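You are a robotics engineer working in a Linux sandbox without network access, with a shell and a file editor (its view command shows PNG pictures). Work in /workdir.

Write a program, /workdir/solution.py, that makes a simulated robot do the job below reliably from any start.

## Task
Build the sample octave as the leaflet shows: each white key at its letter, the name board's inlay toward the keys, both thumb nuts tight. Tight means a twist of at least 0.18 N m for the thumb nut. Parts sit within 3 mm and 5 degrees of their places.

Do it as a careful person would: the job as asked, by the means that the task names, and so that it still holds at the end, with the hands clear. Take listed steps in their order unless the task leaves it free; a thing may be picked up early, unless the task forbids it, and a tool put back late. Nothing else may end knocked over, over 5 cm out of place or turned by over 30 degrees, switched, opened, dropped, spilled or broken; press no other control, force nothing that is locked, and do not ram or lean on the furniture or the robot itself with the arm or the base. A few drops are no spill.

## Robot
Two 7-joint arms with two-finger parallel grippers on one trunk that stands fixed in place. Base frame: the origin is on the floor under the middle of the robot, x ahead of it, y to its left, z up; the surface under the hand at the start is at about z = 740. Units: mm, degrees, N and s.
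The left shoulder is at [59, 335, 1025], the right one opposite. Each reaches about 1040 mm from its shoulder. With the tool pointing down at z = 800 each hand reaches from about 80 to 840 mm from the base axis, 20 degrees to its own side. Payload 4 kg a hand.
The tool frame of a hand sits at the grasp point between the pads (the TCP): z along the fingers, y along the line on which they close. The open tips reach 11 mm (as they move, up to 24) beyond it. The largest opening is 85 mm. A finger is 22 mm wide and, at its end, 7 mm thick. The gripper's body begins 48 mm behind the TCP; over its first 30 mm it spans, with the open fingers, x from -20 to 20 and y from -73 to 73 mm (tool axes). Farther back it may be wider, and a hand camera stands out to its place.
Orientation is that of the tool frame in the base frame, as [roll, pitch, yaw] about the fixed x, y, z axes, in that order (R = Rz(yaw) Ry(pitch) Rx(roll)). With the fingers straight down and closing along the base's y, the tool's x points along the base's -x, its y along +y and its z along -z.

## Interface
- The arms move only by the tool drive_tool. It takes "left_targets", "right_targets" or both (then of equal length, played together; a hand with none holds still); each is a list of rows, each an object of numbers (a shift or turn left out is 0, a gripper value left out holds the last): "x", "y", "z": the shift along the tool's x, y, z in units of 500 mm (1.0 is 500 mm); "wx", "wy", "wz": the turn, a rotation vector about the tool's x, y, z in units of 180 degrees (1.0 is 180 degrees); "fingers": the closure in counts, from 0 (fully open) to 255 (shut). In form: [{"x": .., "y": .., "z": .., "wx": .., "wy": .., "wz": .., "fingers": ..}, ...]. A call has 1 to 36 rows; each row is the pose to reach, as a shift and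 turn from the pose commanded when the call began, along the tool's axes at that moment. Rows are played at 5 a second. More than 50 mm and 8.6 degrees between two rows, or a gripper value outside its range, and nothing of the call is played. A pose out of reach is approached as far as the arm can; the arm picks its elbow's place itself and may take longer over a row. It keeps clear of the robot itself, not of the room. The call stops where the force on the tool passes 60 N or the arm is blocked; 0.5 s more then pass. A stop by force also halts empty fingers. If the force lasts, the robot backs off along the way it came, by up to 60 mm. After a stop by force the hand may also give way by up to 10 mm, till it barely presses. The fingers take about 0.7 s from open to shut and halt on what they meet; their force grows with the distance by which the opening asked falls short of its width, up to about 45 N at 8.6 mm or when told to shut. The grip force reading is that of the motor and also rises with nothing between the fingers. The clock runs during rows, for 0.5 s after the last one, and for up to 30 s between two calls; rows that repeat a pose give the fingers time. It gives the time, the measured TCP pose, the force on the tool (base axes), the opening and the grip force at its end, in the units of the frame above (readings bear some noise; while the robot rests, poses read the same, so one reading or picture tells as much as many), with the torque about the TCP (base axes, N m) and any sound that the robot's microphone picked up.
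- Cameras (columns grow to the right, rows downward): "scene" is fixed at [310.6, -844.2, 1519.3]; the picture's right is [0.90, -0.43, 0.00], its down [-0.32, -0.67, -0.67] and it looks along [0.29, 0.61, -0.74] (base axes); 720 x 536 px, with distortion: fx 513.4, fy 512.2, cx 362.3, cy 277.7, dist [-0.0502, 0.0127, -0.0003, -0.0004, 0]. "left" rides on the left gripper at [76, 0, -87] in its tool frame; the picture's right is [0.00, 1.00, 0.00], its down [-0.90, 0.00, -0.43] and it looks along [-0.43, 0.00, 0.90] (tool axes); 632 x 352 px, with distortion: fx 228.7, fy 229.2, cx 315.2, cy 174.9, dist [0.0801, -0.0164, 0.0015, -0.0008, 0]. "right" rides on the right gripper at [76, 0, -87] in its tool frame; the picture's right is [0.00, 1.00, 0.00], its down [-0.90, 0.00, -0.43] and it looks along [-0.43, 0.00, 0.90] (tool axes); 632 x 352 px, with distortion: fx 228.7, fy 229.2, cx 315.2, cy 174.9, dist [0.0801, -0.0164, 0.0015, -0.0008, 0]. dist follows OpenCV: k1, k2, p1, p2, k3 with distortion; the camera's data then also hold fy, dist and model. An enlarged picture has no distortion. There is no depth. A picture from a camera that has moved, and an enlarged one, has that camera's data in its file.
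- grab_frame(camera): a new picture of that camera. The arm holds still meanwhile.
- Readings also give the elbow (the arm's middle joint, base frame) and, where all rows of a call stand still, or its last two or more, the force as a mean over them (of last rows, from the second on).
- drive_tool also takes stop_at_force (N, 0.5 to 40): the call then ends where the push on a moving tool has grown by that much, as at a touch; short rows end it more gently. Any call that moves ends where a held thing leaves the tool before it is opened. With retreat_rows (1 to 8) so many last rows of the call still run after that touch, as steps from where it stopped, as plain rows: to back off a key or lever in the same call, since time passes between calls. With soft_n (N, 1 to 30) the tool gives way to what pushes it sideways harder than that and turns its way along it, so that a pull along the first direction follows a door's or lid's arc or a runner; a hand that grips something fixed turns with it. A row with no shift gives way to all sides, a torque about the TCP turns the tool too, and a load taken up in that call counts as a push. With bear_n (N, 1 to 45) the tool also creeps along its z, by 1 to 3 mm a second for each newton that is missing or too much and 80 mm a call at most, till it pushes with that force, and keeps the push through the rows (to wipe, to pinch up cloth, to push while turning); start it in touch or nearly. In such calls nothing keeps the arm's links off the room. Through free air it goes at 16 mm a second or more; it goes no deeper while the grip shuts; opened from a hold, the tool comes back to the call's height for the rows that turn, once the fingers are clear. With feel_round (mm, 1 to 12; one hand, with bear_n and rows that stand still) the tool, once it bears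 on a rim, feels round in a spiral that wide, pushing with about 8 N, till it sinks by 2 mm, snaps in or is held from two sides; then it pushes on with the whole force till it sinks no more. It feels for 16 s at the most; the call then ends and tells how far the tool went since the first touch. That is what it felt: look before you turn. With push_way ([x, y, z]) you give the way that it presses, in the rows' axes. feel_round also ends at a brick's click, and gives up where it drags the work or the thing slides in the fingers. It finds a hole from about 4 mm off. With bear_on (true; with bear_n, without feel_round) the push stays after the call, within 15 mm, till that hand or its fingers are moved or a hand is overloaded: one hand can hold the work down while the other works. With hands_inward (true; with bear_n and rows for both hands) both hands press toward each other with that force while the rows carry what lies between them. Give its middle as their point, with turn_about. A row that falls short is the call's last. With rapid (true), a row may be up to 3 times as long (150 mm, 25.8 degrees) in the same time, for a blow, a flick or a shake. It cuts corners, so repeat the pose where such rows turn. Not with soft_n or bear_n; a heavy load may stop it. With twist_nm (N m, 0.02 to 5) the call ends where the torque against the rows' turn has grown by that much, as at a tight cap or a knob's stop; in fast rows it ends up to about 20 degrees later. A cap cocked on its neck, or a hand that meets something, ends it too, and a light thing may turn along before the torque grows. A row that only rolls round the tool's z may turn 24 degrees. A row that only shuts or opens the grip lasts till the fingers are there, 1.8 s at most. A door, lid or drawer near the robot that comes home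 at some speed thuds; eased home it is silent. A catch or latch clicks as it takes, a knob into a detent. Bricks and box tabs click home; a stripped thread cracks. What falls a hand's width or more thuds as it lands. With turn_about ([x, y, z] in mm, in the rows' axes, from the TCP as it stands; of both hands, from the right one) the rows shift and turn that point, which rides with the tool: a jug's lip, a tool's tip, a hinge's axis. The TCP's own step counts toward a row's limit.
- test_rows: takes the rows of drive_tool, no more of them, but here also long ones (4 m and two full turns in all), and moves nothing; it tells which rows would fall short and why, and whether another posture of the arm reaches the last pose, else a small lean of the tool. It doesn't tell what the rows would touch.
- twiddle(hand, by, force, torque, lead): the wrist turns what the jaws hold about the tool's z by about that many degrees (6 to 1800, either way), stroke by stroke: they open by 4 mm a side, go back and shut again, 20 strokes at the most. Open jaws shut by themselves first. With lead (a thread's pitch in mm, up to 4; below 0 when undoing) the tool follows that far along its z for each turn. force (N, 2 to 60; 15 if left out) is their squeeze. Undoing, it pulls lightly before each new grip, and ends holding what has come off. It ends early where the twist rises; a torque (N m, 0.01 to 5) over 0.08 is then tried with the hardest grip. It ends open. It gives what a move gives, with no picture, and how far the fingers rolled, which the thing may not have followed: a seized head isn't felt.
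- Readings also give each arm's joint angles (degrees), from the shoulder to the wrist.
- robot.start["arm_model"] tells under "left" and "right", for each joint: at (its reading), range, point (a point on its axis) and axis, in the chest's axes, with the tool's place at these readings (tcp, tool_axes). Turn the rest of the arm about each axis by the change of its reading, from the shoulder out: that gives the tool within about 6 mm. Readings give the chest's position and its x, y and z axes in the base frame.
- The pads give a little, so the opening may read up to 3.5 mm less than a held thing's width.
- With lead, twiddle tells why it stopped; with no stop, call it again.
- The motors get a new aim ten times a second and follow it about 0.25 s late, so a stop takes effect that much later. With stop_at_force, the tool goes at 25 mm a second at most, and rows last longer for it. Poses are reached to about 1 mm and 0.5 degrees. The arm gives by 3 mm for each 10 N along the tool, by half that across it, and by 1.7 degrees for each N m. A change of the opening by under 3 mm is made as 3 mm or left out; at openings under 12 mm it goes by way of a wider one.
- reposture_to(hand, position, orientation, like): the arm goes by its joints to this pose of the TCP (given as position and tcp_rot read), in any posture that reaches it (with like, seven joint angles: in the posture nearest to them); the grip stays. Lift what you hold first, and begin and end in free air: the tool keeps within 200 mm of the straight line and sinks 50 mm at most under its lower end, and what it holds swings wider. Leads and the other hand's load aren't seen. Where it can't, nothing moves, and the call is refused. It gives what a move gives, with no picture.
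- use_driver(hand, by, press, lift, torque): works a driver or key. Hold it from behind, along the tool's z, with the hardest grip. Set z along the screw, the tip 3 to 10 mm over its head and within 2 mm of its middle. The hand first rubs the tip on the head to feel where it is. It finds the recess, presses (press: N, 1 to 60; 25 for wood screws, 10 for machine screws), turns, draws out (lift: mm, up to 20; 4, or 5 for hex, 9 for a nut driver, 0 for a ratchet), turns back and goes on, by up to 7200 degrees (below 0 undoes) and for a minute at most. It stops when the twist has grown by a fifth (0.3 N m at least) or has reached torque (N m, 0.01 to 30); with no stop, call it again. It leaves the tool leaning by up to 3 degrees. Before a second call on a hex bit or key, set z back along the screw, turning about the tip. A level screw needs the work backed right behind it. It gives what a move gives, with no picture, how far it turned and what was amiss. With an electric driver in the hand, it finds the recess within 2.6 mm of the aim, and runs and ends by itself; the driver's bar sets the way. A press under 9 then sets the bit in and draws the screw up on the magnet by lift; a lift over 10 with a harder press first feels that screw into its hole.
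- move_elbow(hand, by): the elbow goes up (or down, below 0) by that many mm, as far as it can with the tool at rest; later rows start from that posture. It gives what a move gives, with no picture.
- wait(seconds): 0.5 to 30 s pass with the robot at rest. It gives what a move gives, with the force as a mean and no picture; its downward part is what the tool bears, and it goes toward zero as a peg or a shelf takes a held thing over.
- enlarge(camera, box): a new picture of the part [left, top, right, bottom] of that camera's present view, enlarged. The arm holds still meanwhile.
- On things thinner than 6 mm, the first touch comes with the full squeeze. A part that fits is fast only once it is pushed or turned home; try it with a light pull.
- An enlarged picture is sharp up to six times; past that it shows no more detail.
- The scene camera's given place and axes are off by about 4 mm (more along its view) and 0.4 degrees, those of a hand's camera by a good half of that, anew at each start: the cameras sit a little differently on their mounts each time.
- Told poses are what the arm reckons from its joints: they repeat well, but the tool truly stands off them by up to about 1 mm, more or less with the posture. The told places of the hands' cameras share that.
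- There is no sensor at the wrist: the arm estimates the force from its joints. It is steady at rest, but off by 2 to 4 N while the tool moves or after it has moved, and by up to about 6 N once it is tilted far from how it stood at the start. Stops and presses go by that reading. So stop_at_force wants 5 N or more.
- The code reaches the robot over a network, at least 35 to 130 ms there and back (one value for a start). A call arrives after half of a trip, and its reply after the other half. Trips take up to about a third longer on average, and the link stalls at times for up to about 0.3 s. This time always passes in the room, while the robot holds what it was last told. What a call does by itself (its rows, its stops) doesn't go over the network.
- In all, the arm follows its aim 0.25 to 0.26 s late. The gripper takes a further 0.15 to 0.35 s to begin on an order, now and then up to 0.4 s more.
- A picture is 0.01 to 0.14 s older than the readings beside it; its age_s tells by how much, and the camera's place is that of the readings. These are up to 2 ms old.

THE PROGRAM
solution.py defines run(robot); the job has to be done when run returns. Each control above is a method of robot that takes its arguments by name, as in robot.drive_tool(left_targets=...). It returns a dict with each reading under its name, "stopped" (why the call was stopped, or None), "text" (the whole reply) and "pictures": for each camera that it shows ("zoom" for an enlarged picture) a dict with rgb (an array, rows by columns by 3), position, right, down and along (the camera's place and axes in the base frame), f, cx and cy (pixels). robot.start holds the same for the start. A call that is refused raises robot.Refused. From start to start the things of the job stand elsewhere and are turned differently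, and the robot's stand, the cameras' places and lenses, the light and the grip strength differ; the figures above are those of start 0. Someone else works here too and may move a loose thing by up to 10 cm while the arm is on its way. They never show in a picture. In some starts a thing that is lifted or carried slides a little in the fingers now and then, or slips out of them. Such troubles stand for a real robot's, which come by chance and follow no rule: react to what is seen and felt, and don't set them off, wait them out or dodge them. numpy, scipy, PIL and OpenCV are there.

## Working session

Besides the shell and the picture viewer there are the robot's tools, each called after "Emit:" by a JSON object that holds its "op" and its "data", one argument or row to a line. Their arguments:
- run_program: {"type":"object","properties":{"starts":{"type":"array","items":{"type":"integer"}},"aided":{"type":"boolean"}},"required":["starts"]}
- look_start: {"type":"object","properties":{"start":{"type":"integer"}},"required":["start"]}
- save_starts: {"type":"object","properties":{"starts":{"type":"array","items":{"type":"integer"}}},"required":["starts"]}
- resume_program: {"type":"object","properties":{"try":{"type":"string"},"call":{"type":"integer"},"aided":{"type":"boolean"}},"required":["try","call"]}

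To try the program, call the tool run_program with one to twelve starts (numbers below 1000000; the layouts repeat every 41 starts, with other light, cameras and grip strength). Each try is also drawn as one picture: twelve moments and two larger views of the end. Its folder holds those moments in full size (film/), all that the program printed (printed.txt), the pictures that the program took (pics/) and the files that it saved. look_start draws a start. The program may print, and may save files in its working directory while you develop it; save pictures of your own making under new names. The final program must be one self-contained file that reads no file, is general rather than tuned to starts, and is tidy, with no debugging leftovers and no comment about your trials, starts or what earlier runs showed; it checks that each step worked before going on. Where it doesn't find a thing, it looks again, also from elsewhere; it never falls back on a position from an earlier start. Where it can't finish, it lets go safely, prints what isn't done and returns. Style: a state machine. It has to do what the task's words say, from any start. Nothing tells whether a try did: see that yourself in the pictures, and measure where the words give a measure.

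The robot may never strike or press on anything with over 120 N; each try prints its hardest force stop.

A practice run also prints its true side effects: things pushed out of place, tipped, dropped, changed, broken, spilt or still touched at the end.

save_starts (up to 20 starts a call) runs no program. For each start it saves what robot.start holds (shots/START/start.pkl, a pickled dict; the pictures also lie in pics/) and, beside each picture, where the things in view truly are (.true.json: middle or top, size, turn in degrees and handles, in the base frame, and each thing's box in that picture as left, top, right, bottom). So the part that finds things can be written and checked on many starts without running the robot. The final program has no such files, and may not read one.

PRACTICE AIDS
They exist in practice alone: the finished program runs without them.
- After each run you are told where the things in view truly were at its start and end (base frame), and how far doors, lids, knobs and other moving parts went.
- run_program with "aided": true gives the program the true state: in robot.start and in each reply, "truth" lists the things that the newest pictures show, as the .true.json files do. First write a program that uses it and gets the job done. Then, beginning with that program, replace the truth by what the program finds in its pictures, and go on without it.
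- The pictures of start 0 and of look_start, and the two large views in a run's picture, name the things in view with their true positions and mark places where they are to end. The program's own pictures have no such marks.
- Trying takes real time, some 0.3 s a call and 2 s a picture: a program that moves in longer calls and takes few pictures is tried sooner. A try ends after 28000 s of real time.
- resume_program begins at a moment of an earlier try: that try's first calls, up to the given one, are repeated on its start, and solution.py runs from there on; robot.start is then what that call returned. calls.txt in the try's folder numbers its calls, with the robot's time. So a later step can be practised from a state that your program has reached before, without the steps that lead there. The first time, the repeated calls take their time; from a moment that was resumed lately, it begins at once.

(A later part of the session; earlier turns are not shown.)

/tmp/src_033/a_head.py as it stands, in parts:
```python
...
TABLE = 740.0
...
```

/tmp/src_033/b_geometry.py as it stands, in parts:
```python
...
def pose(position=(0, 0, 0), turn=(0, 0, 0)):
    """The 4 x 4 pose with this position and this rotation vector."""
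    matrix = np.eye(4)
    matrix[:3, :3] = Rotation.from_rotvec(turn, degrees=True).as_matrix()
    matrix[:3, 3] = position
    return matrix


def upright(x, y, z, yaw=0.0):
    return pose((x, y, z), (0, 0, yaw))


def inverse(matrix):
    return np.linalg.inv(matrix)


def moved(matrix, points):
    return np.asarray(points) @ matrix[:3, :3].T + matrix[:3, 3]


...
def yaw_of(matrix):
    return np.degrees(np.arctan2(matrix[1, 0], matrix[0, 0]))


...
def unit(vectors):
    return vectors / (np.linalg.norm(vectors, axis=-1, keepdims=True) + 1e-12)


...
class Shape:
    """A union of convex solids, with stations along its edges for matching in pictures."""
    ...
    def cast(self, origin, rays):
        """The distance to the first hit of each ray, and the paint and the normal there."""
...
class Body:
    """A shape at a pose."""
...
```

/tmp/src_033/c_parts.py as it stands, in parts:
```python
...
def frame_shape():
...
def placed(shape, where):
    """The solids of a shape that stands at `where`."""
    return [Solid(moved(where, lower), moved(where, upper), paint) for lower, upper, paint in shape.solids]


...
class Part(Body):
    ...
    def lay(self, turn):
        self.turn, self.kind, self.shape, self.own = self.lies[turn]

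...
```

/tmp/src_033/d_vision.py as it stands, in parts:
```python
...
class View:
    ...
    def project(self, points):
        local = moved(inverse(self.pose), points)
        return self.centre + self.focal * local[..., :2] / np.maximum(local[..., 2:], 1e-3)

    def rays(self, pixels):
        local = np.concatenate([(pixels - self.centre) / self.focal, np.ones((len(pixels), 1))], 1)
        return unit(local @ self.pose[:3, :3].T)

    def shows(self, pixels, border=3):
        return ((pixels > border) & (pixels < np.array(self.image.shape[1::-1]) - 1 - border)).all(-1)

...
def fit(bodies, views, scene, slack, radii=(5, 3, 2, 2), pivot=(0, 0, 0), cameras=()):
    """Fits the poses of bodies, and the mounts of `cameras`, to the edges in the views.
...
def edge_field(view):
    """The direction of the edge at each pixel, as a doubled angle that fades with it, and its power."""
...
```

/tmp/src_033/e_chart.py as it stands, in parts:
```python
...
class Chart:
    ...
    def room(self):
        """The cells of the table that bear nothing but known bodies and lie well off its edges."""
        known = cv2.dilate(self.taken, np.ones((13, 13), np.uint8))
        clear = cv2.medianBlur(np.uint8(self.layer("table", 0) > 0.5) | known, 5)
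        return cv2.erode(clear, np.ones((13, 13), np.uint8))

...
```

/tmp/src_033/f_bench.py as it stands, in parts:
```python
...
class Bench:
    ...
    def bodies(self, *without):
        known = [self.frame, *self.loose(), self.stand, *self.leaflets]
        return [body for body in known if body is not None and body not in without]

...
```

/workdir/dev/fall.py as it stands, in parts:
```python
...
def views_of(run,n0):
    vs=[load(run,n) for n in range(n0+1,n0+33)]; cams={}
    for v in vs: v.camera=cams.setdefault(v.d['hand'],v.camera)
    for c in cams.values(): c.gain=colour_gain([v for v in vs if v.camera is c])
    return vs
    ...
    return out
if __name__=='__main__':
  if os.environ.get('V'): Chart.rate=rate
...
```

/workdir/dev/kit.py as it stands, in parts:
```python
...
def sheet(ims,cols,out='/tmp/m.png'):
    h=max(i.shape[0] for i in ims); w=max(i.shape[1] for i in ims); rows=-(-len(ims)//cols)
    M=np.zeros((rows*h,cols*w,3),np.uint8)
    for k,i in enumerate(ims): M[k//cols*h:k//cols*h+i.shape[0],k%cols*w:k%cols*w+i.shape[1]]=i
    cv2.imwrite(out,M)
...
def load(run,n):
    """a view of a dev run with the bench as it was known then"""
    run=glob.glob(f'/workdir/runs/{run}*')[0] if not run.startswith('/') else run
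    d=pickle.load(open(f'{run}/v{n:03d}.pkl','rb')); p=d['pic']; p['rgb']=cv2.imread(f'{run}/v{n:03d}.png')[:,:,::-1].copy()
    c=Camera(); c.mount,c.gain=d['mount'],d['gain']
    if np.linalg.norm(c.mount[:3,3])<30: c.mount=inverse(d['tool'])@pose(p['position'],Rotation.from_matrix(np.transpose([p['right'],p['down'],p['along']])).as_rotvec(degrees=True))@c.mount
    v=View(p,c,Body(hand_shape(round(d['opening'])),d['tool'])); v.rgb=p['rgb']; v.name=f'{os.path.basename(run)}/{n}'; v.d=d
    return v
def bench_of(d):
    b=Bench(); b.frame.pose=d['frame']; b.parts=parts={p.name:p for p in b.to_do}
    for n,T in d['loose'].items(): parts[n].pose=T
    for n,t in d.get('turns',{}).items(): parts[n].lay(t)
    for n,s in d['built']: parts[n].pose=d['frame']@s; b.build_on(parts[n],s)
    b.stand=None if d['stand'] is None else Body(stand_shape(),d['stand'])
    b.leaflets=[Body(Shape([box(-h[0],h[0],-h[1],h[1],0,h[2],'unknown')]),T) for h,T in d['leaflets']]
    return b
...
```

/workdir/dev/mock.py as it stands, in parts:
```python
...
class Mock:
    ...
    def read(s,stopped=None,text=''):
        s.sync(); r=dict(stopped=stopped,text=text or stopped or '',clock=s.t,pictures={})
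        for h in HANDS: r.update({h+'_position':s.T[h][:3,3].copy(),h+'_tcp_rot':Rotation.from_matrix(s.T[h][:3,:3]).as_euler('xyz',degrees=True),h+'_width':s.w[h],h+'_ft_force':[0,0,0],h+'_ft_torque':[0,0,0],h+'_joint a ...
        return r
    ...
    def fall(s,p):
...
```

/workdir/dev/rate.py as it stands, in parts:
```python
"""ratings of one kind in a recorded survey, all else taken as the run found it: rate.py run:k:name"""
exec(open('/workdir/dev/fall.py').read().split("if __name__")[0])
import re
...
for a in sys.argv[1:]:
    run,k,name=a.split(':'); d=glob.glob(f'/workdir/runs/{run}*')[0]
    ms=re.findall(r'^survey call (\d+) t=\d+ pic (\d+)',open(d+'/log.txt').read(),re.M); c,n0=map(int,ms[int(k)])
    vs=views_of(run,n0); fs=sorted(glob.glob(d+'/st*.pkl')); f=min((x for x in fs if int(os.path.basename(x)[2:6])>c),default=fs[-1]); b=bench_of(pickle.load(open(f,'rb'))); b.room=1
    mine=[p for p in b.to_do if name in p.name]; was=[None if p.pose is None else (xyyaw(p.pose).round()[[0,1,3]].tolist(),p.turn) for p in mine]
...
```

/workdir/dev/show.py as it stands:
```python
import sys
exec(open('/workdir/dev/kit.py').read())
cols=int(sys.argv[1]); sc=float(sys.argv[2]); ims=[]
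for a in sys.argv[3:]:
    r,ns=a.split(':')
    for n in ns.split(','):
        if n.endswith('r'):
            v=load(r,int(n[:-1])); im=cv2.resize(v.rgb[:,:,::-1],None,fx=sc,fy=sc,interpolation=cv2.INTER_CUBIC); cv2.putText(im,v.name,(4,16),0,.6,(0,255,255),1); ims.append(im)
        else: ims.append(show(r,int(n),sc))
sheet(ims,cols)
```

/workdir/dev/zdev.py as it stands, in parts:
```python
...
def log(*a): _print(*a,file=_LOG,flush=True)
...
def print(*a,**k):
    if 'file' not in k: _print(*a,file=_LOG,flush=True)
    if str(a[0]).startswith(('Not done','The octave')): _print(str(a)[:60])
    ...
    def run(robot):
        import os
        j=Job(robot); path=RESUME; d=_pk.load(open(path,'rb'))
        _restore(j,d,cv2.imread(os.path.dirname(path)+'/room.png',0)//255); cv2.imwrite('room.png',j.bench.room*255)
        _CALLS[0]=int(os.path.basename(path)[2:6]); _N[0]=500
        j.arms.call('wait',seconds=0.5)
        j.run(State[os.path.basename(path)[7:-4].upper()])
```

```bash
cd /workdir; grep -A60 'TROUBLE the name board' runs/033_start25/log.txt | sed 's/  */ /g' | cut -c1-220; grep -B25 'TROUBLE the name board' runs/033_start25/log.txt | head -18| sed 's/  */ /g' | cut -c1-220; python3 dev/show.py 2 1.4 033_start25:185,186,187r,187 033_start23:65,66
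```

```text
 TROUBLE the name board doesn't go home
lower: the name board doesn't go home
recover call 500 t=1198 pic 187
carry call 500 t=1198 pic 187
aim call 501 t=1203 pic 187
 like v188 224 q 0.70 slid [-0.5 -7.52 0. ]
 like v189 224 q 0.68 slid [-0.48 -8.02 0. ]
lower call 505 t=1207 pic 189
 feel from [ 0.32 -0.26 21.18] [0. 0.1 0.2] to [ 0.82 -0.26 0.68] [ 0. 0.2 -0.3] F [-2.4 0.7 1.7] w 8.0
release call 506 t=1209 pic 189
recover call 508 t=1211 pic 189
survey call 511 t=1218 pic 189
 mounts [array([ 75.05, -1.68, -84.04, -19.79, -20.1 , 88.51]), array([ 76.74, 1.35, -87.11, -20.2 , -19.8 , 88.38])] rss 497 cpu 27.7
 frame:[348 -67 0] name board:[727 406 176]
choose call 559 t=1253 pic 221
== name board left at [726.55 406.34 175.51] grip [-15. 0. 46.2] z [ 0. 0. -1.] flip True cost 3.0 to [506.7 -66.42 90.36] seat 0 cpu 0.1
approach call 559 t=1253 pic 221
 fit v222 3 q 0.81 [-0.47 0.19 -0. 0. 0. 0.06]
 fit v222 3 q 0.81 [ 1.5 0.2 -0. 0. 0. 0.07]
grip call 562 t=1285 pic 222
 feel from [-0.26 0.94 62.31] [-0.2 -0.2 -0.13] to [-0.16 0.54 -0.29] [ 0.1 0.2 -0.13] F [-0.6 -0.9 0. ] w 22.4
 fit v223 3 q 0.57 [ 1.01 -0.57 0. 0. 0. -1.06]
 fit v223 3 q 0.57 [ 1.01 -0.57 0. 0. 0. -1.06]
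 hold [ 1.29 -0.05 -0.55 0.1 -0.2 -0.19] w 8.0 J [-3.7, 65.9, 9.1, 41.2, -8.6, 73.2, 14.2]
lift call 565 t=1290 pic 223
 like v224 244 q 0.63 slid [ 0. -0. -0.]
carry call 568 t=1293 pic 224
aim call 569 t=1298 pic 224
 like v225 244 q 0.39 slid [ 0. 0. -0.]
 fit v225 159 q 0.79 [ 0.3 -0.1 0.57 -0.07 -0.06 -0.12]
 like v226 244 q 0.41 slid [ 0. 0. -0.]
 fit v226 159 q 0.79 [-0.46 0.29 0.85 -0.12 0.03 -0. ]
lower call 573 t=1303 pic 226
 off 574 left 11 [ 0.63 -0.73 3.39] [ 0.13 0.08 -0.08] F [-1.8, 1.5, 4.2] J [38.1, 50.6, -9.5, 65.0, 8.0, 64.6, 41.9]
 feel from [ 0.03 0.07 48.09] [ 0.13 -0.42 -0.18] to [ 0.63 -0.73 3.39] [ 0.13 0.08 -0.08] F [-1.8 1.5 4.2] w 8.0
release call 574 t=1306 pic 226
check call 576 t=1309 pic 226
 fit v227 159 q 0.81 [ 0.34 -1.06 0.88 -0.05 -0.21 0.11]
 fit v227 3 q 0.48 [ 0.14 -0.06 0.5 -0.14 0.02 0. ]
 shown name board [ 0.19 0.15 -1.56 -0.34 0.07 0. ]
choose call 578 t=1312 pic 227
finish call 578 t=1312 pic 227
The octave is built.
approach call 479 t=1159 pic 181
 fit v182 3 q 0.80 [ 0.12 0.23 -0. 0. 0. 0.16]
 fit v182 3 q 0.80 [ 0.12 0.23 -0. 0. 0. 0.16]
grip call 483 t=1170 pic 182
 feel from [ 0.26 0.29 62.51] [-0.2 0.2 -0.02] to [ 0.06 -0.01 -0.39] [ 0.2 -0.1 -0.02] F [-1.9 0. 0. ] w 22.0
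 fit v183 3 q 0.52 [ 0.77 -0.05 0. -0. -0. -0.12]
 fit v183 3 q 0.52 [ 0.77 -0.05 0. -0. -0. -0.12]
 hold [ 0.85 0.11 0.16 0.2 0.1 -0.13] w 8.0 J [-10.3, 67.0, -13.9, 40.4, 13.6, 73.7, 5.6]
lift call 486 t=1175 pic 183
 like v184 224 q 0.71 slid [-0. 0. -0.]
carry call 489 t=1178 pic 184
aim call 490 t=1183 pic 184
 like v185 224 q 0.40 slid [ 2. -1. -0.]
 fit v185 159 q 0.78 [ 0.75 0.16 0.54 -0.03 -0.06 -0.21]
 like v186 224 q 0.27 slid [-0. 0. -0.]
 fit v186 159 q 0.79 [-0.1 -0.01 0.91 -0.05 -0.01 0.08]
lower call 494 t=1187 pic 186
 call 495 drive_tool stopped in row 10 (left hand): the force on the tool changed by as much as was asked; the 
```

View /tmp/m.png

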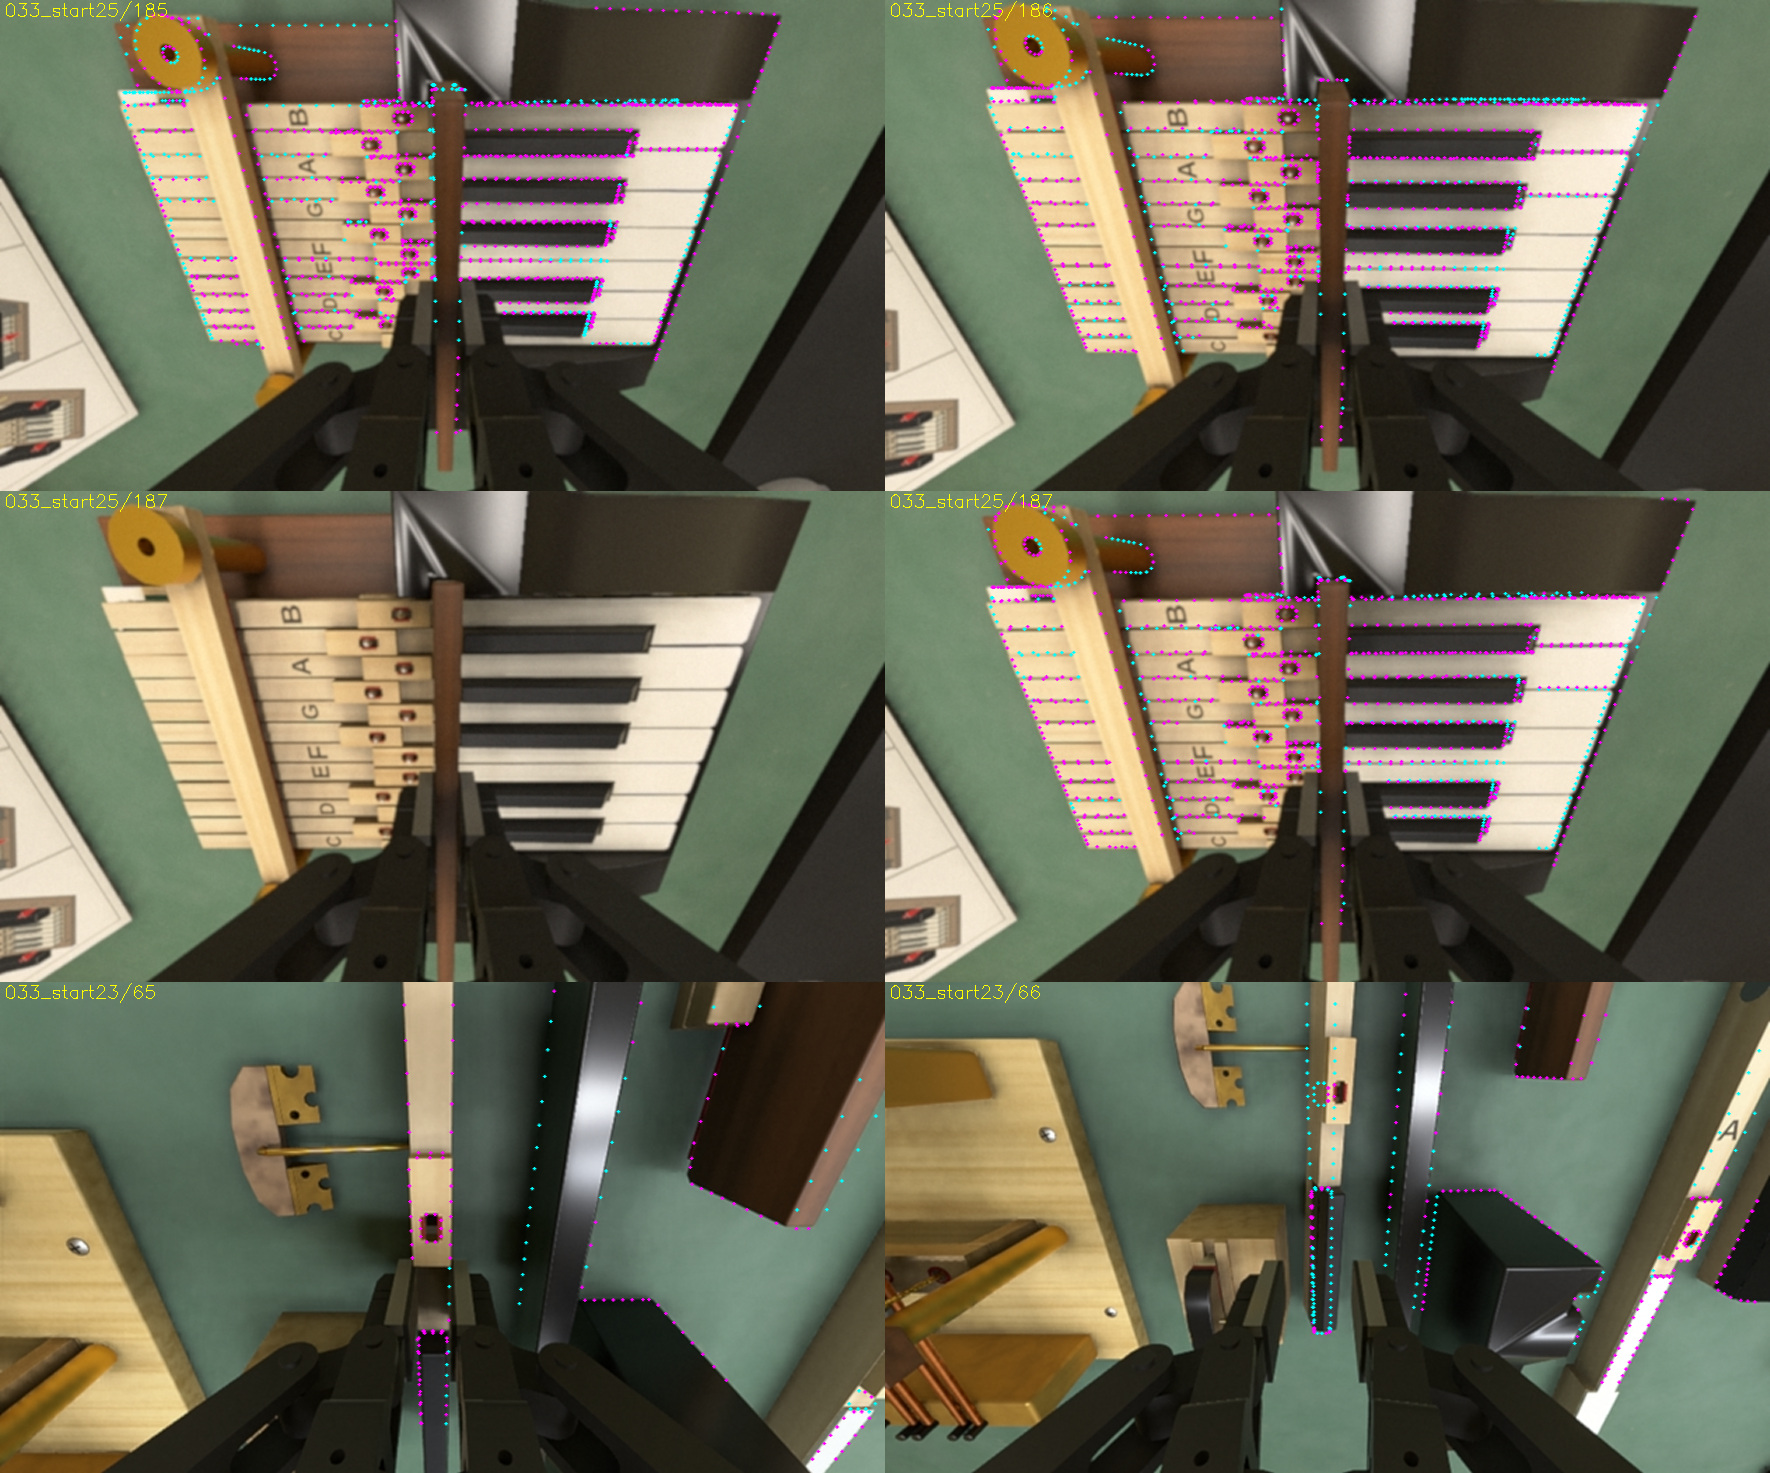

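```bash
cd /workdir; grep -h -c SLIP runs/0*/log.txt | paste -sd' '; grep SLIP runs/0*/log.txt | sed 's/runs.//; s/.log.txt//; s/  */ /g' | awk '{print}' | grep -v '\[ \?-\?[0-9]\.[0-9]* -\?[0-9]\.[0-9]* ' ; grep -A3 '^survey' runs/033_start27/log.txt | grep -v mounts | cut -c1-420; python3 dev/show.py 3 1.0 033_start27:$(python3 -c "print(','.join(f'{n}r' for n in range(60,79,2)))")
```

```text
0 0 0 0 0 0 0 0 0 0 0 0 0 0 0 0 0 0 0 0 0 0 0 0 2 0 0 0 2 1 0 0 0 0 0 4 2 0 0 0 0 0 0 0 0 0 1 0 0 0 0 1 6 0 0 0 0 0 6 0 3 0 2 0 4 1 0 2
022_start43: SLIP sharp 1 at [-153.79 -341.39 78.84]
026_start58: SLIP left thumb nut at [-35.67 165.61 108.03]
030_start87: SLIP bass key block at [-97.09 218.46 27.79]
032_start86: SLIP treble key block at [ -3.37 129.7 76.5 ]
033_start22: SLIP sharp 4 at [-111.03 -174.97 103.54]
033_start22: SLIP key slip at [-140.41 -221.79 127.61]
033_start24: SLIP left thumb nut at [-29.65 110.94 108.63]
033_start27: SLIP key E at [-69.09 234.88 103.49]
survey call 6 t=22 pic 2
  frame:[ 458 -108    1] key C:[654 157   2] key D:[ 649 -286   -3] key E:[ 637 -509   -1] sharp 1:[ 663 -332    1] sharp 2:[ 671 -467    0] key F:[ 688 -419   -4] key G:[633  56   1] key A:[666 227   1] key B:[ 653 -378    0] sharp 3:[653 275   3] sharp 4:[665 108   3] sharp 5:[671 192   0] stop rail:[ 590 -637  179] left thumb nut:[ 720 -577    2] right thumb nut:[ 794 -607   -6] bass key block:[521 334   8] treble
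choose call 54 t=58 pic 34
--
survey call 113 t=203 pic 51
  frame:[ 331 -111    1] key E:- sharp 1:[ 671 -467    0] sharp 2:[653 275   3] key F:[ 688 -419   -4] key G:[633  56   1] key A:[666 227   1] key B:[ 653 -377    0] sharp 3:[665 108   3] sharp 4:[671 192   0] sharp 5:- stop rail:[ 590 -637   -1] left thumb nut:[ 720 -577   -3] right thumb nut:[ 794 -607   -8] bass key block:[521 334   8] treble key block:[ 559 -564    4] key slip:[599 405   5] name board:[ 818  354 
survey call 161 t=241 pic 83
  frame:[ 331 -111    1] key E:- sharp 1:[ 671 -468    0] sharp 2:[653 275   3] key F:[ 688 -419   -4] key G:[633  56   1] key A:[666 227   1] key B:[ 653 -378    0] sharp 3:[664 108   4] sharp 4:[671 192   0] sharp 5:- stop rail:[ 590 -638  179] left thumb nut:[ 720 -577   -5] right thumb nut:[ 795 -607   -4] bass key block:[521 334   8] treble key block:[ 559 -564    4] key slip:[ 598  405 -175] name board:[ 818  3
survey call 209 t=306 pic 115
  frame:[ 331 -111    1] key E:- sharp 1:[ 671 -467    0] sharp 2:[653 275   3] key F:[ 688 -419   -4] key G:[633  56   1] key A:[666 227   1] key B:[ 653 -377    0] sharp 3:[671 192   0] sharp 4:[665 108   3] sharp 5:- stop rail:[ 590 -637  179] left thumb nut:[ 794 -607   -5] right thumb nut:[ 720 -577   -6] bass key block:[521 334   8] treble key block:[ 559 -564    4] key slip:[599 405   4] name board:[ 818  354 
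choose call 257 t=373 pic 147
```

```bash
cd /workdir; python3 dev/show.py 3 1.0 033_start27:63r,65r,67r,69r,71r,73r,79r,81r,83r
```

```text
(no output)
```

View /tmp/m.png

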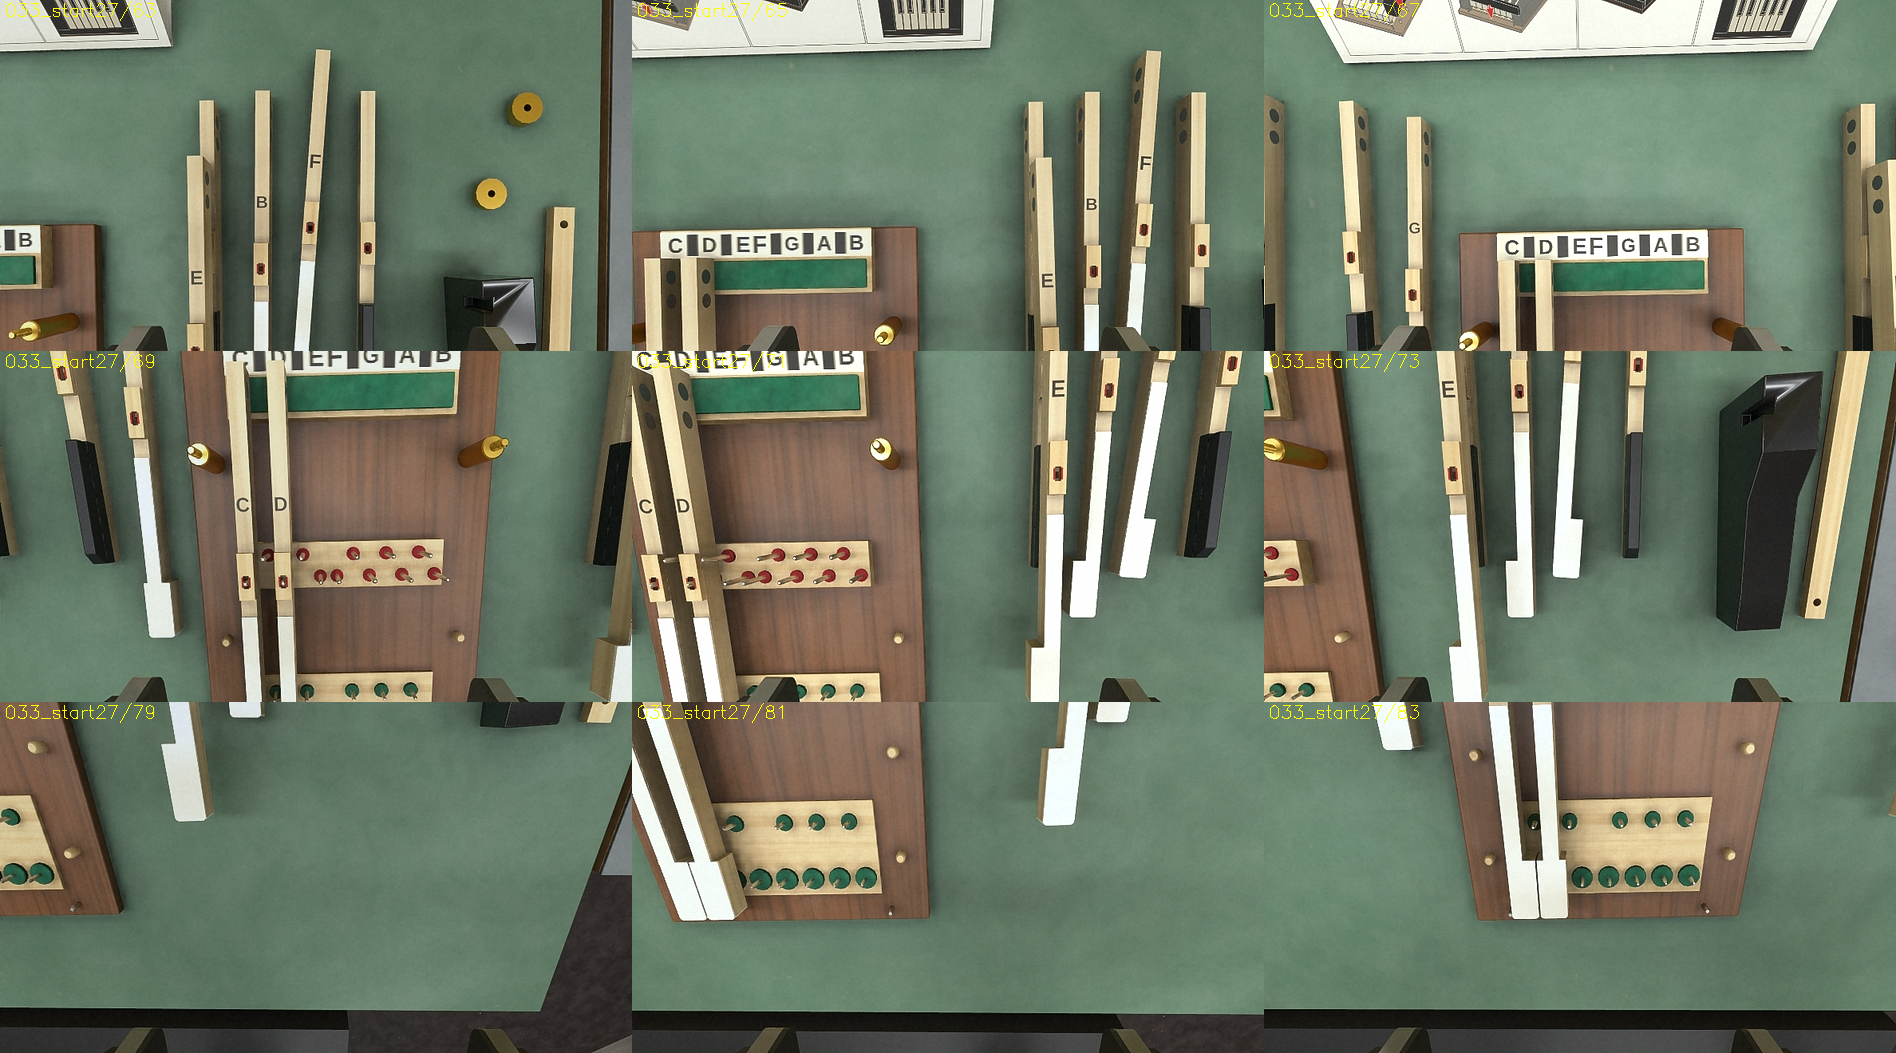

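```bash
cd /workdir; cat > dev/stray.py <<'E'
exec(open('/workdir/dev/fall.py').read().split("if __name__")[0])
import re

def edge_field2(image):
    class V: pass
    v=V(); v.image=image
    return edge_field(v)[0]

class Traces:
    def __init__(self, views, scene, spot):
        near=[v for v in views if v.shows(v.project(spot+(0,0,0)),-60)]
        self.views=sorted(near,key=lambda v:np.linalg.norm(v.pose[:2,3]-spot[:2]))[:10]
        self.fields=[]
        for view in self.views:
            rows,columns=view.image.shape[:2]
            pixels=np.stack(np.meshgrid(np.arange(0.5,columns,2),np.arange(0.5,rows,2)),-1)
            colour=view.cast(scene,view.rays(pixels.reshape(-1,2)))[2].reshape(*pixels.shape[:2],3)
            drawn=cv2.GaussianBlur(cv2.resize(np.float32(colour),(columns,rows)),(0,0),1.5)
            known=cv2.GaussianBlur(edge_field2(drawn),(0,0),1.5)
            seen=edge_field(view)[0]
            self.fields.append(seen*np.clip(1-4*(unit(seen)*known).sum(2,keepdims=True),0,1))
            view.drawn=drawn
    def blurred(self,blur):
        return [cv2.GaussianBlur(f,(0,0),blur)*np.hypot(1,blur/1.2) for f in self.fields]
def pic(f):
    h=(np.arctan2(f[...,1],f[...,0])/np.pi*90+90).astype(np.uint8); m=np.clip(np.linalg.norm(f,axis=2)*255,0,255).astype(np.uint8)
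    return cv2.cvtColor(np.dstack([h,0*h+200,m]),cv2.COLOR_HSV2BGR)
def survey(run,k):
    d=glob.glob(f'/workdir/runs/{run}*')[0]
    ms=re.findall(r'^survey call (\d+) t=\d+ pic (\d+)',open(d+'/log.txt').read(),re.M); c,n0=map(int,ms[int(k)])
    vs=views_of(run,n0); fs=sorted(glob.glob(d+'/st*.pkl')); f=min((x for x in fs if int(os.path.basename(x)[2:6])>c),default=fs[-1])
    b=bench_of(pickle.load(open(f,'rb'))); b.room=cv2.imread(d+'/room.png',0)//255
    return vs,b
if __name__=='__main__':
    vs,b=survey('033_start27',1); t=time.process_time()
    T=Traces(vs,b.bodies(),np.array([560,-280,790.])); print(time.process_time()-t,[v.name for v in T.views])
    sheet([x for v,f,g in list(zip(T.views,T.fields,T.blurred(6)))[:4] for x in (np.uint8(v.drawn[:,:,::-1]),pic(f),pic(g))],3)
E
python3 dev/stray.py
```

```text
3.9562600299999997 ['033_start27/71', '033_start27/65', '033_start27/73', '033_start27/63', '033_start27/69', '033_start27/67']
```

View /tmp/m.png

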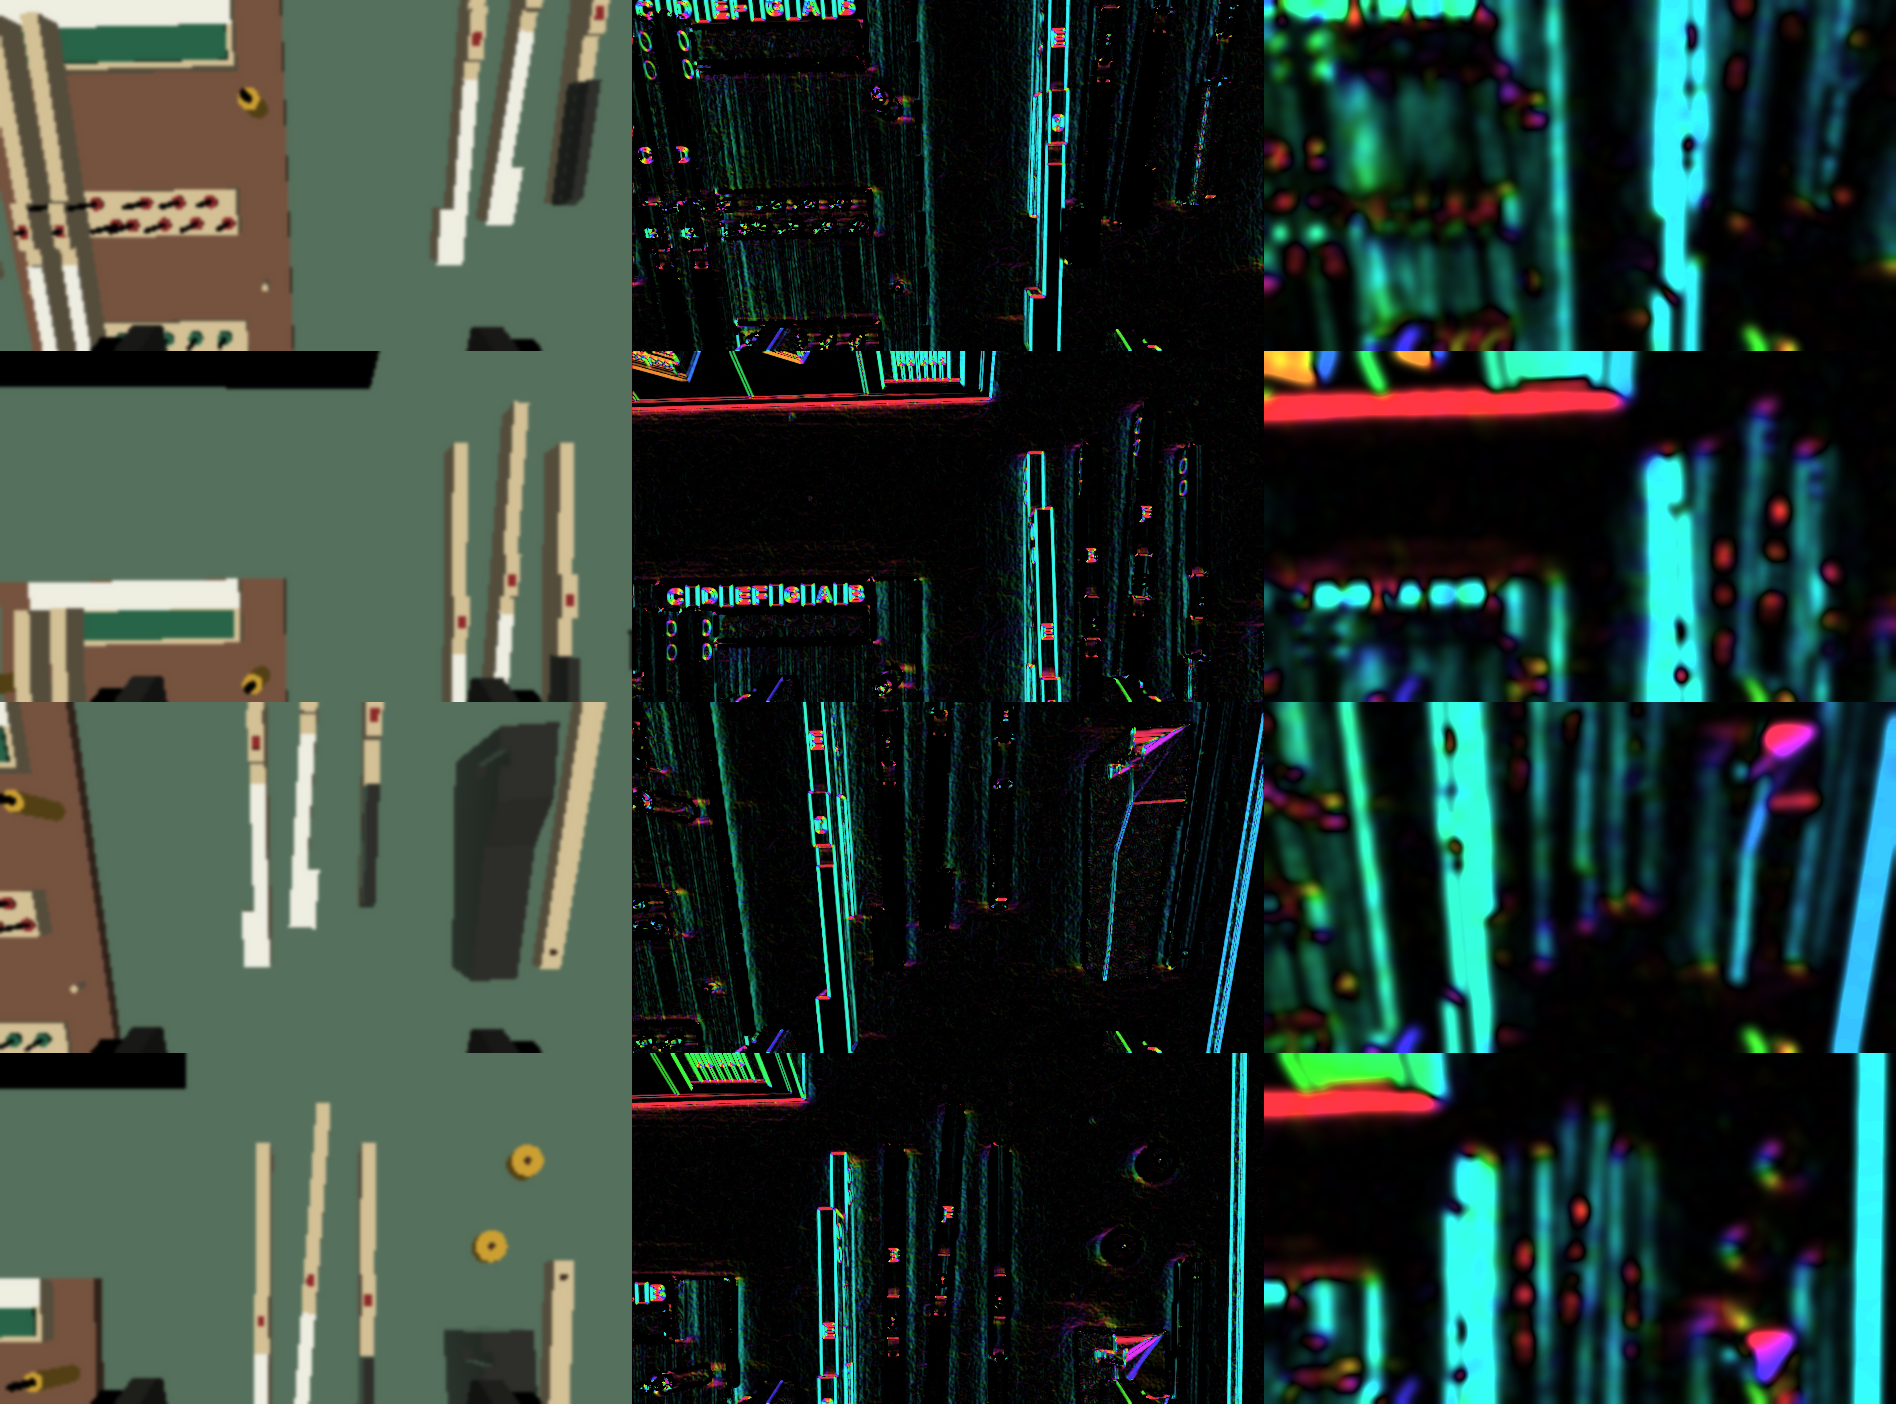

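```bash
cd /workdir; cat > dev/stray2.py <<'E'
exec(open('/workdir/dev/stray.py').read().split("if __name__=='__main__':\n    vs,b")[0])
def motions(grid,pivot):
    m=np.tile(np.eye(4),(len(grid),1,1))
    m[:,:3,:3]=Rotation.from_rotvec(grid[:,3:],degrees=True).as_matrix()
    m[:,:3,3]=grid[:,:3]+pivot-m[:,:3,:3]@np.asarray(pivot,float)
    return m
def shown(T,fields,stations,poses):
    total=np.zeros(len(poses)); count=np.zeros(len(poses))
    for view,field in zip(T.views,fields):
        lens=np.array([[view.focal,0,view.centre[0]],[0,view.focal,view.centre[1]],[0,0,1]])@inverse(view.pose)[:3]
        M=np.float32(lens@poses).reshape(-1,4)
        p=(M[:,:3]@np.float32(stations[:,0].T)+M[:,3:]).reshape(len(poses),3,-1); d=(M[:,:3]@np.float32(stations[:,1].T)).reshape(len(poses),3,-1)
        u,v=p[:,0]/p[:,2],p[:,1]/p[:,2]; du,dv=d[:,0]-u*d[:,2],d[:,1]-v*d[:,2]
        eye=np.einsum('pki,pk->pi',poses[:,:3,:3],view.pose[:3,3]-poses[:,:3,3])
        front=[np.float32(eye)@np.float32(stations[:,k].T)>(stations[:,k]*stations[:,0]).sum(1) for k in(2,3)]
        crease=(stations[:,2]*stations[:,3]).sum(1)<.7
        ok=((front[0]!=front[1])|(front[0]&crease))&(u>0)&(v>0)&(u<field.shape[1])&(v<field.shape[0])
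        f=cv2.remap(field,u,v,cv2.INTER_LINEAR)
        s=(f[...,0]*(dv*dv-du*du)-2*f[...,1]*du*dv)/(du*du+dv*dv+1e-9)
        total+=(np.clip(s,0,1)*ok).sum(1); count+=ok.sum(1)
    return total/(count+len(stations)*.5)
def own_stations(shape):
    st=shape.stations; out=st[:,0]+0.3*unit(st[:,2]+st[:,3])
    inside=lambda P:((np.einsum('sfk,nk->nsf',shape.normals,P)-shape.offsets).max(2)<0).any(1)
    return st[~(inside(st[:,0]+.5*st[:,2]-.2*st[:,3])|inside(st[:,0]+.5*st[:,3]-.2*st[:,2]))]
def search(T,shape,last,verbose=False,N=60000):
    rng=np.random.default_rng(0); st=own_stations(shape); st=st[rng.permutation(len(st))]
    lever=np.array([np.hypot(*np.delete(shape.size,k))/2 for k in range(3)])
    yaw=yaw_of(last)+np.where(rng.random(N)<.6,rng.normal(0,12,N),rng.uniform(-180,180,N))
    roll=np.where(rng.random(N)<.5,0,rng.uniform(-180,180,N))
    poses=np.tile(np.eye(4),(N,1,1)); poses[:,:3,:3]=Rotation.from_euler('ZYX',np.c_[yaw,rng.normal(0,6,N),roll],degrees=True).as_matrix()
    mid=moved(last,shape.middle)
    poses[:,:3,3]=np.c_[rng.normal(mid[:2],70,(N,2)),TABLE+rng.uniform(5,110,N)]-poses[:,:3,:3]@shape.middle
    for blur,keep,tries,ns in ((7,600,0,30),(7,300,30,30),(4,150,40,45),(4,80,60,45),(2,40,80,60),(2,20,150,90),(1,10,200,120)):
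        fields=T.blurred(blur)
        if tries:
            g=rng.normal(0,1,(len(poses)*tries,6))*np.r_[shape.size[0]/30,1,1,np.degrees(1/lever)]*blur*rng.uniform(0.1,1.2,(len(poses)*tries,1))
            g[::tries]=0
            m=motions(g,shape.middle)
            flip=np.zeros((len(g),6)); flip[:,3]=90*rng.integers(0,4,len(g))*(rng.random(len(g))<.2); flip[::tries]=0
            flip2=np.zeros((len(g),6)); flip2[:,5]=180*(rng.random(len(g))<.15); flip2[::tries]=0
            poses=np.repeat(poses,tries,0)@m@motions(flip,shape.middle)@motions(flip2,shape.middle)
        s=np.concatenate([shown(T,fields,st[:ns],some) for some in np.array_split(poses,1+len(poses)//2000)])
        if tries:
            i=s.reshape(-1,tries).argmax(1)+np.arange(len(s)//tries)*tries; poses,s=poses[i],s[i]
        i=np.argsort(-s)[:keep]; poses,s=poses[i],s[i]
        if verbose: print('  ',blur,s[0].round(2),s[-1].round(2),D(poses[0]))
    return poses,s
def D(T): return np.r_[T[:3,3],Rotation.from_matrix(T[:3,:3]).as_euler('ZYX',degrees=True)].round(1)
def trial(run,k,name,off=(0,0),last=None,verbose=False,drop=()):
    vs,b=survey(run,k); part=b.parts[name]; true=part.pose
    built=[(p,s) for p,s in b.built if p is not part]
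    b.frame.shape=Shape(frame_shape().solids+[x for p,s in built for x in placed(p.shape,s)])
    if true is not None: true=true@part.own
    last=upright(*last) if last else pose((*off,0))@true
    part.lay(0); t=time.process_time(); scene=b.bodies(part,*[b.parts[n] for n in drop])
    T=Traces(vs,scene,moved(last,part.shape.middle)*(1,1,0)+(0,0,780)); poses,s=search(T,part.shape,last,verbose)
    print(run,k,name,'true',None if true is None else D(true),'%.0fs'%(time.process_time()-t),len(T.views))
    res=[]
    for P,x in list(zip(poses,s))[:6]:
        body=Body(part.shape,P); q=fit([body],T.views,scene,(5,5,5,10,3,3),pivot=part.shape.middle); res.append((q,body))
        print('    %.2f %.2f'%(x,q),D(body.pose),flush=True)
    return T,scene,max(res,key=lambda r:r[0])[1]
if __name__=='__main__':
    trial('033_start27',1,'key E',last=(575,-270,740,0),verbose=True)
    trial('032_start90',-1,'name board',last=(855,384,740,17))
    trial('033_start25',-1,'stop rail',(40,-60))
    trial('033_start25',-1,'left thumb nut',(40,-60))
    trial('033_start25',-1,'key slip',(40,-60))
    trial('033_start25',-1,'bass key block',(40,-60))
    trial('033_start25',-1,'sharp 3',(40,-60))
E
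python3 dev/stray2.py
```

```text
   7 0.66 0.51 [ 694.8 -333.   748.6    6.6    2.1    0. ]
   7 0.73 0.61 [ 612.9 -330.7  745.9  179.7   -2.7   15.2]
   4 0.63 0.55 [ 610.5 -330.4  745.8  179.7   -2.5   13.7]
   4 0.64 0.59 [ 522.8 -331.   782.2    2.1    2.6   10.6]
   2 0.57 0.44 [ 524.8 -330.5  782.1    1.4    2.5   10.7]
   2 0.52 0.43 [ 531.2 -330.6  782.2    1.4    2.4   10.3]
   1 0.47 0.38 [ 528.7 -329.8  782.3    1.7    2.4   12.6]
033_start27 1 key E true None 6s 6
    0.47 0.26 [ 529.4 -328.7  780.3    1.6    1.7   15. ]
    0.46 0.12 [ 528.7 -336.   779.2    1.7    2.    -1.8]
    0.46 0.35 [ 588.  -326.9  777.3 -178.3   -2.5  -14.7]
    0.46 0.27 [ 532.8 -328.6  780.1    1.6    1.7   14.9]
    0.46 0.13 [ 526.3 -335.8  779.3    1.7    1.9   -1.1]
    0.44 0.12 [ 528.9 -335.6  779.3    1.7    2.    -0.9]
032_start90 -1 name board true [902.2 368.9 743.8  13.8  -0.   90. ] 9s 8
    0.51 0.56 [902.  368.6 750.7  11.1   4.9  71.4]
    0.48 0.56 [902.  368.6 750.7  11.1   4.9  71.4]
    0.48 0.56 [902.  368.6 750.7  11.1   4.9  71.4]
    0.47 0.39 [903.2 369.4 750.8  10.9   4.8  81.6]
    0.47 0.38 [903.3 369.4 750.8  10.9   4.8  81.7]
    0.47 0.57 [902.  368.6 750.7  11.1   4.8  71.4]
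033_start25 -1 stop rail true [620.  -65.7 804.   90.4   0.   -0. ] 10s 8
    0.54 0.61 [847.2 -75.  733.2  92.7  -4.1  63.2]
    0.53 0.33 [820.  -81.  809.9 -89.    0.6  26. ]
    0.53 0.22 [849.8 -58.1 747.3 -84.3  10.3  25.8]
    0.52 0.36 [823.1 -82.1 776.9 -87.2   4.3 115.3]
    0.52 0.10 [ 838.  -115.6  772.9   88.4    4.8  149.4]
    0.52 0.09 [818.9 -44.2 811.2  95.7 -10.3 153.6]
033_start25 -1 left thumb nut true [619.4  37.1 819.3   0.4  -0.   -0. ] 6s 6
    0.44 0.00 [ 874.7   32.4  772.9   23.6   52.3 -145. ]
    0.39 0.79 [619.1  37.8 819.6  18.6   0.8   2.9]
    0.39 0.80 [619.5  37.1 819.3 120.   -0.1   0.2]
    0.38 0.77 [619.4  37.8 819.6   9.3   0.    2.6]
    0.38 0.79 [ 618.6   37.3  819.7 -137.6   -2.2   -3.2]
    0.38 0.78 [619.2  37.6 819.5  12.1   0.6   2.3]
033_start25 -1 key slip true [340.6 -67.5 754.   90.4   0.   -0. ] 8s 8
    0.71 0.66 [291.8 -91.4 883.6 -90.4   0.4 139.4]
    0.70 0.61 [ 288.3  -71.5  879.3   90.3    0.4 -143.4]
    0.70 0.55 [ 274.2 -213.5  860.2  -80.1  -12.7  -38.2]
    0.69 0.54 [266.6 -66.2 850.1 -90.5   0.6 -36.6]
    0.69 0.66 [ 289.9 -170.2  881.4  -92.     2.4  143.3]
    0.68 0.66 [283.8 -77.4 873.4 -92.4   3.  143.4]
033_start25 -1 bass key block true [436.1  35.9 754.    0.4  -0.   -0. ] 6s 6
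    0.49 0.60 [255.7  39.7 796.2 -97.8  10.  -38.4]
    0.39 0.61 [436.6  36.  754.7   0.5   0.3  -0.2]
    0.37 0.61 [436.5  36.  754.6   0.5   0.3  -0.2]
    0.36 0.63 [436.6  36.1 754.7   0.5   0.3  -0.1]
    0.36 0.62 [436.5  35.9 754.6   0.5   0.4  -0.3]
    0.33 0.58 [436.5  36.  754.7   0.5   0.4  -0.2]
033_start25 -1 sharp 3 true [546.3 -74.6 774.    0.4  -0.   -0. ] 8s 8
    0.34 0.17 [792.7 -61.5 823.7 -87.5   5.5  19.6]
    0.19 0.55 [361.4 -83.3 811.9   2.5  10.  112.4]
    0.18 0.10 [ 823.8  -83.   802.9 -101.    -3.4  -80.5]
    0.17 0.30 [414.8 -83.9 796.9   5.3  -4.2 147.8]
    0.16 0.25 [ 399.3  -92.6  839.1  148.4    2.4 -168.9]
    0.16 0.17 [446.8 -72.9 809.8  -0.6   2.8 144.2]
```

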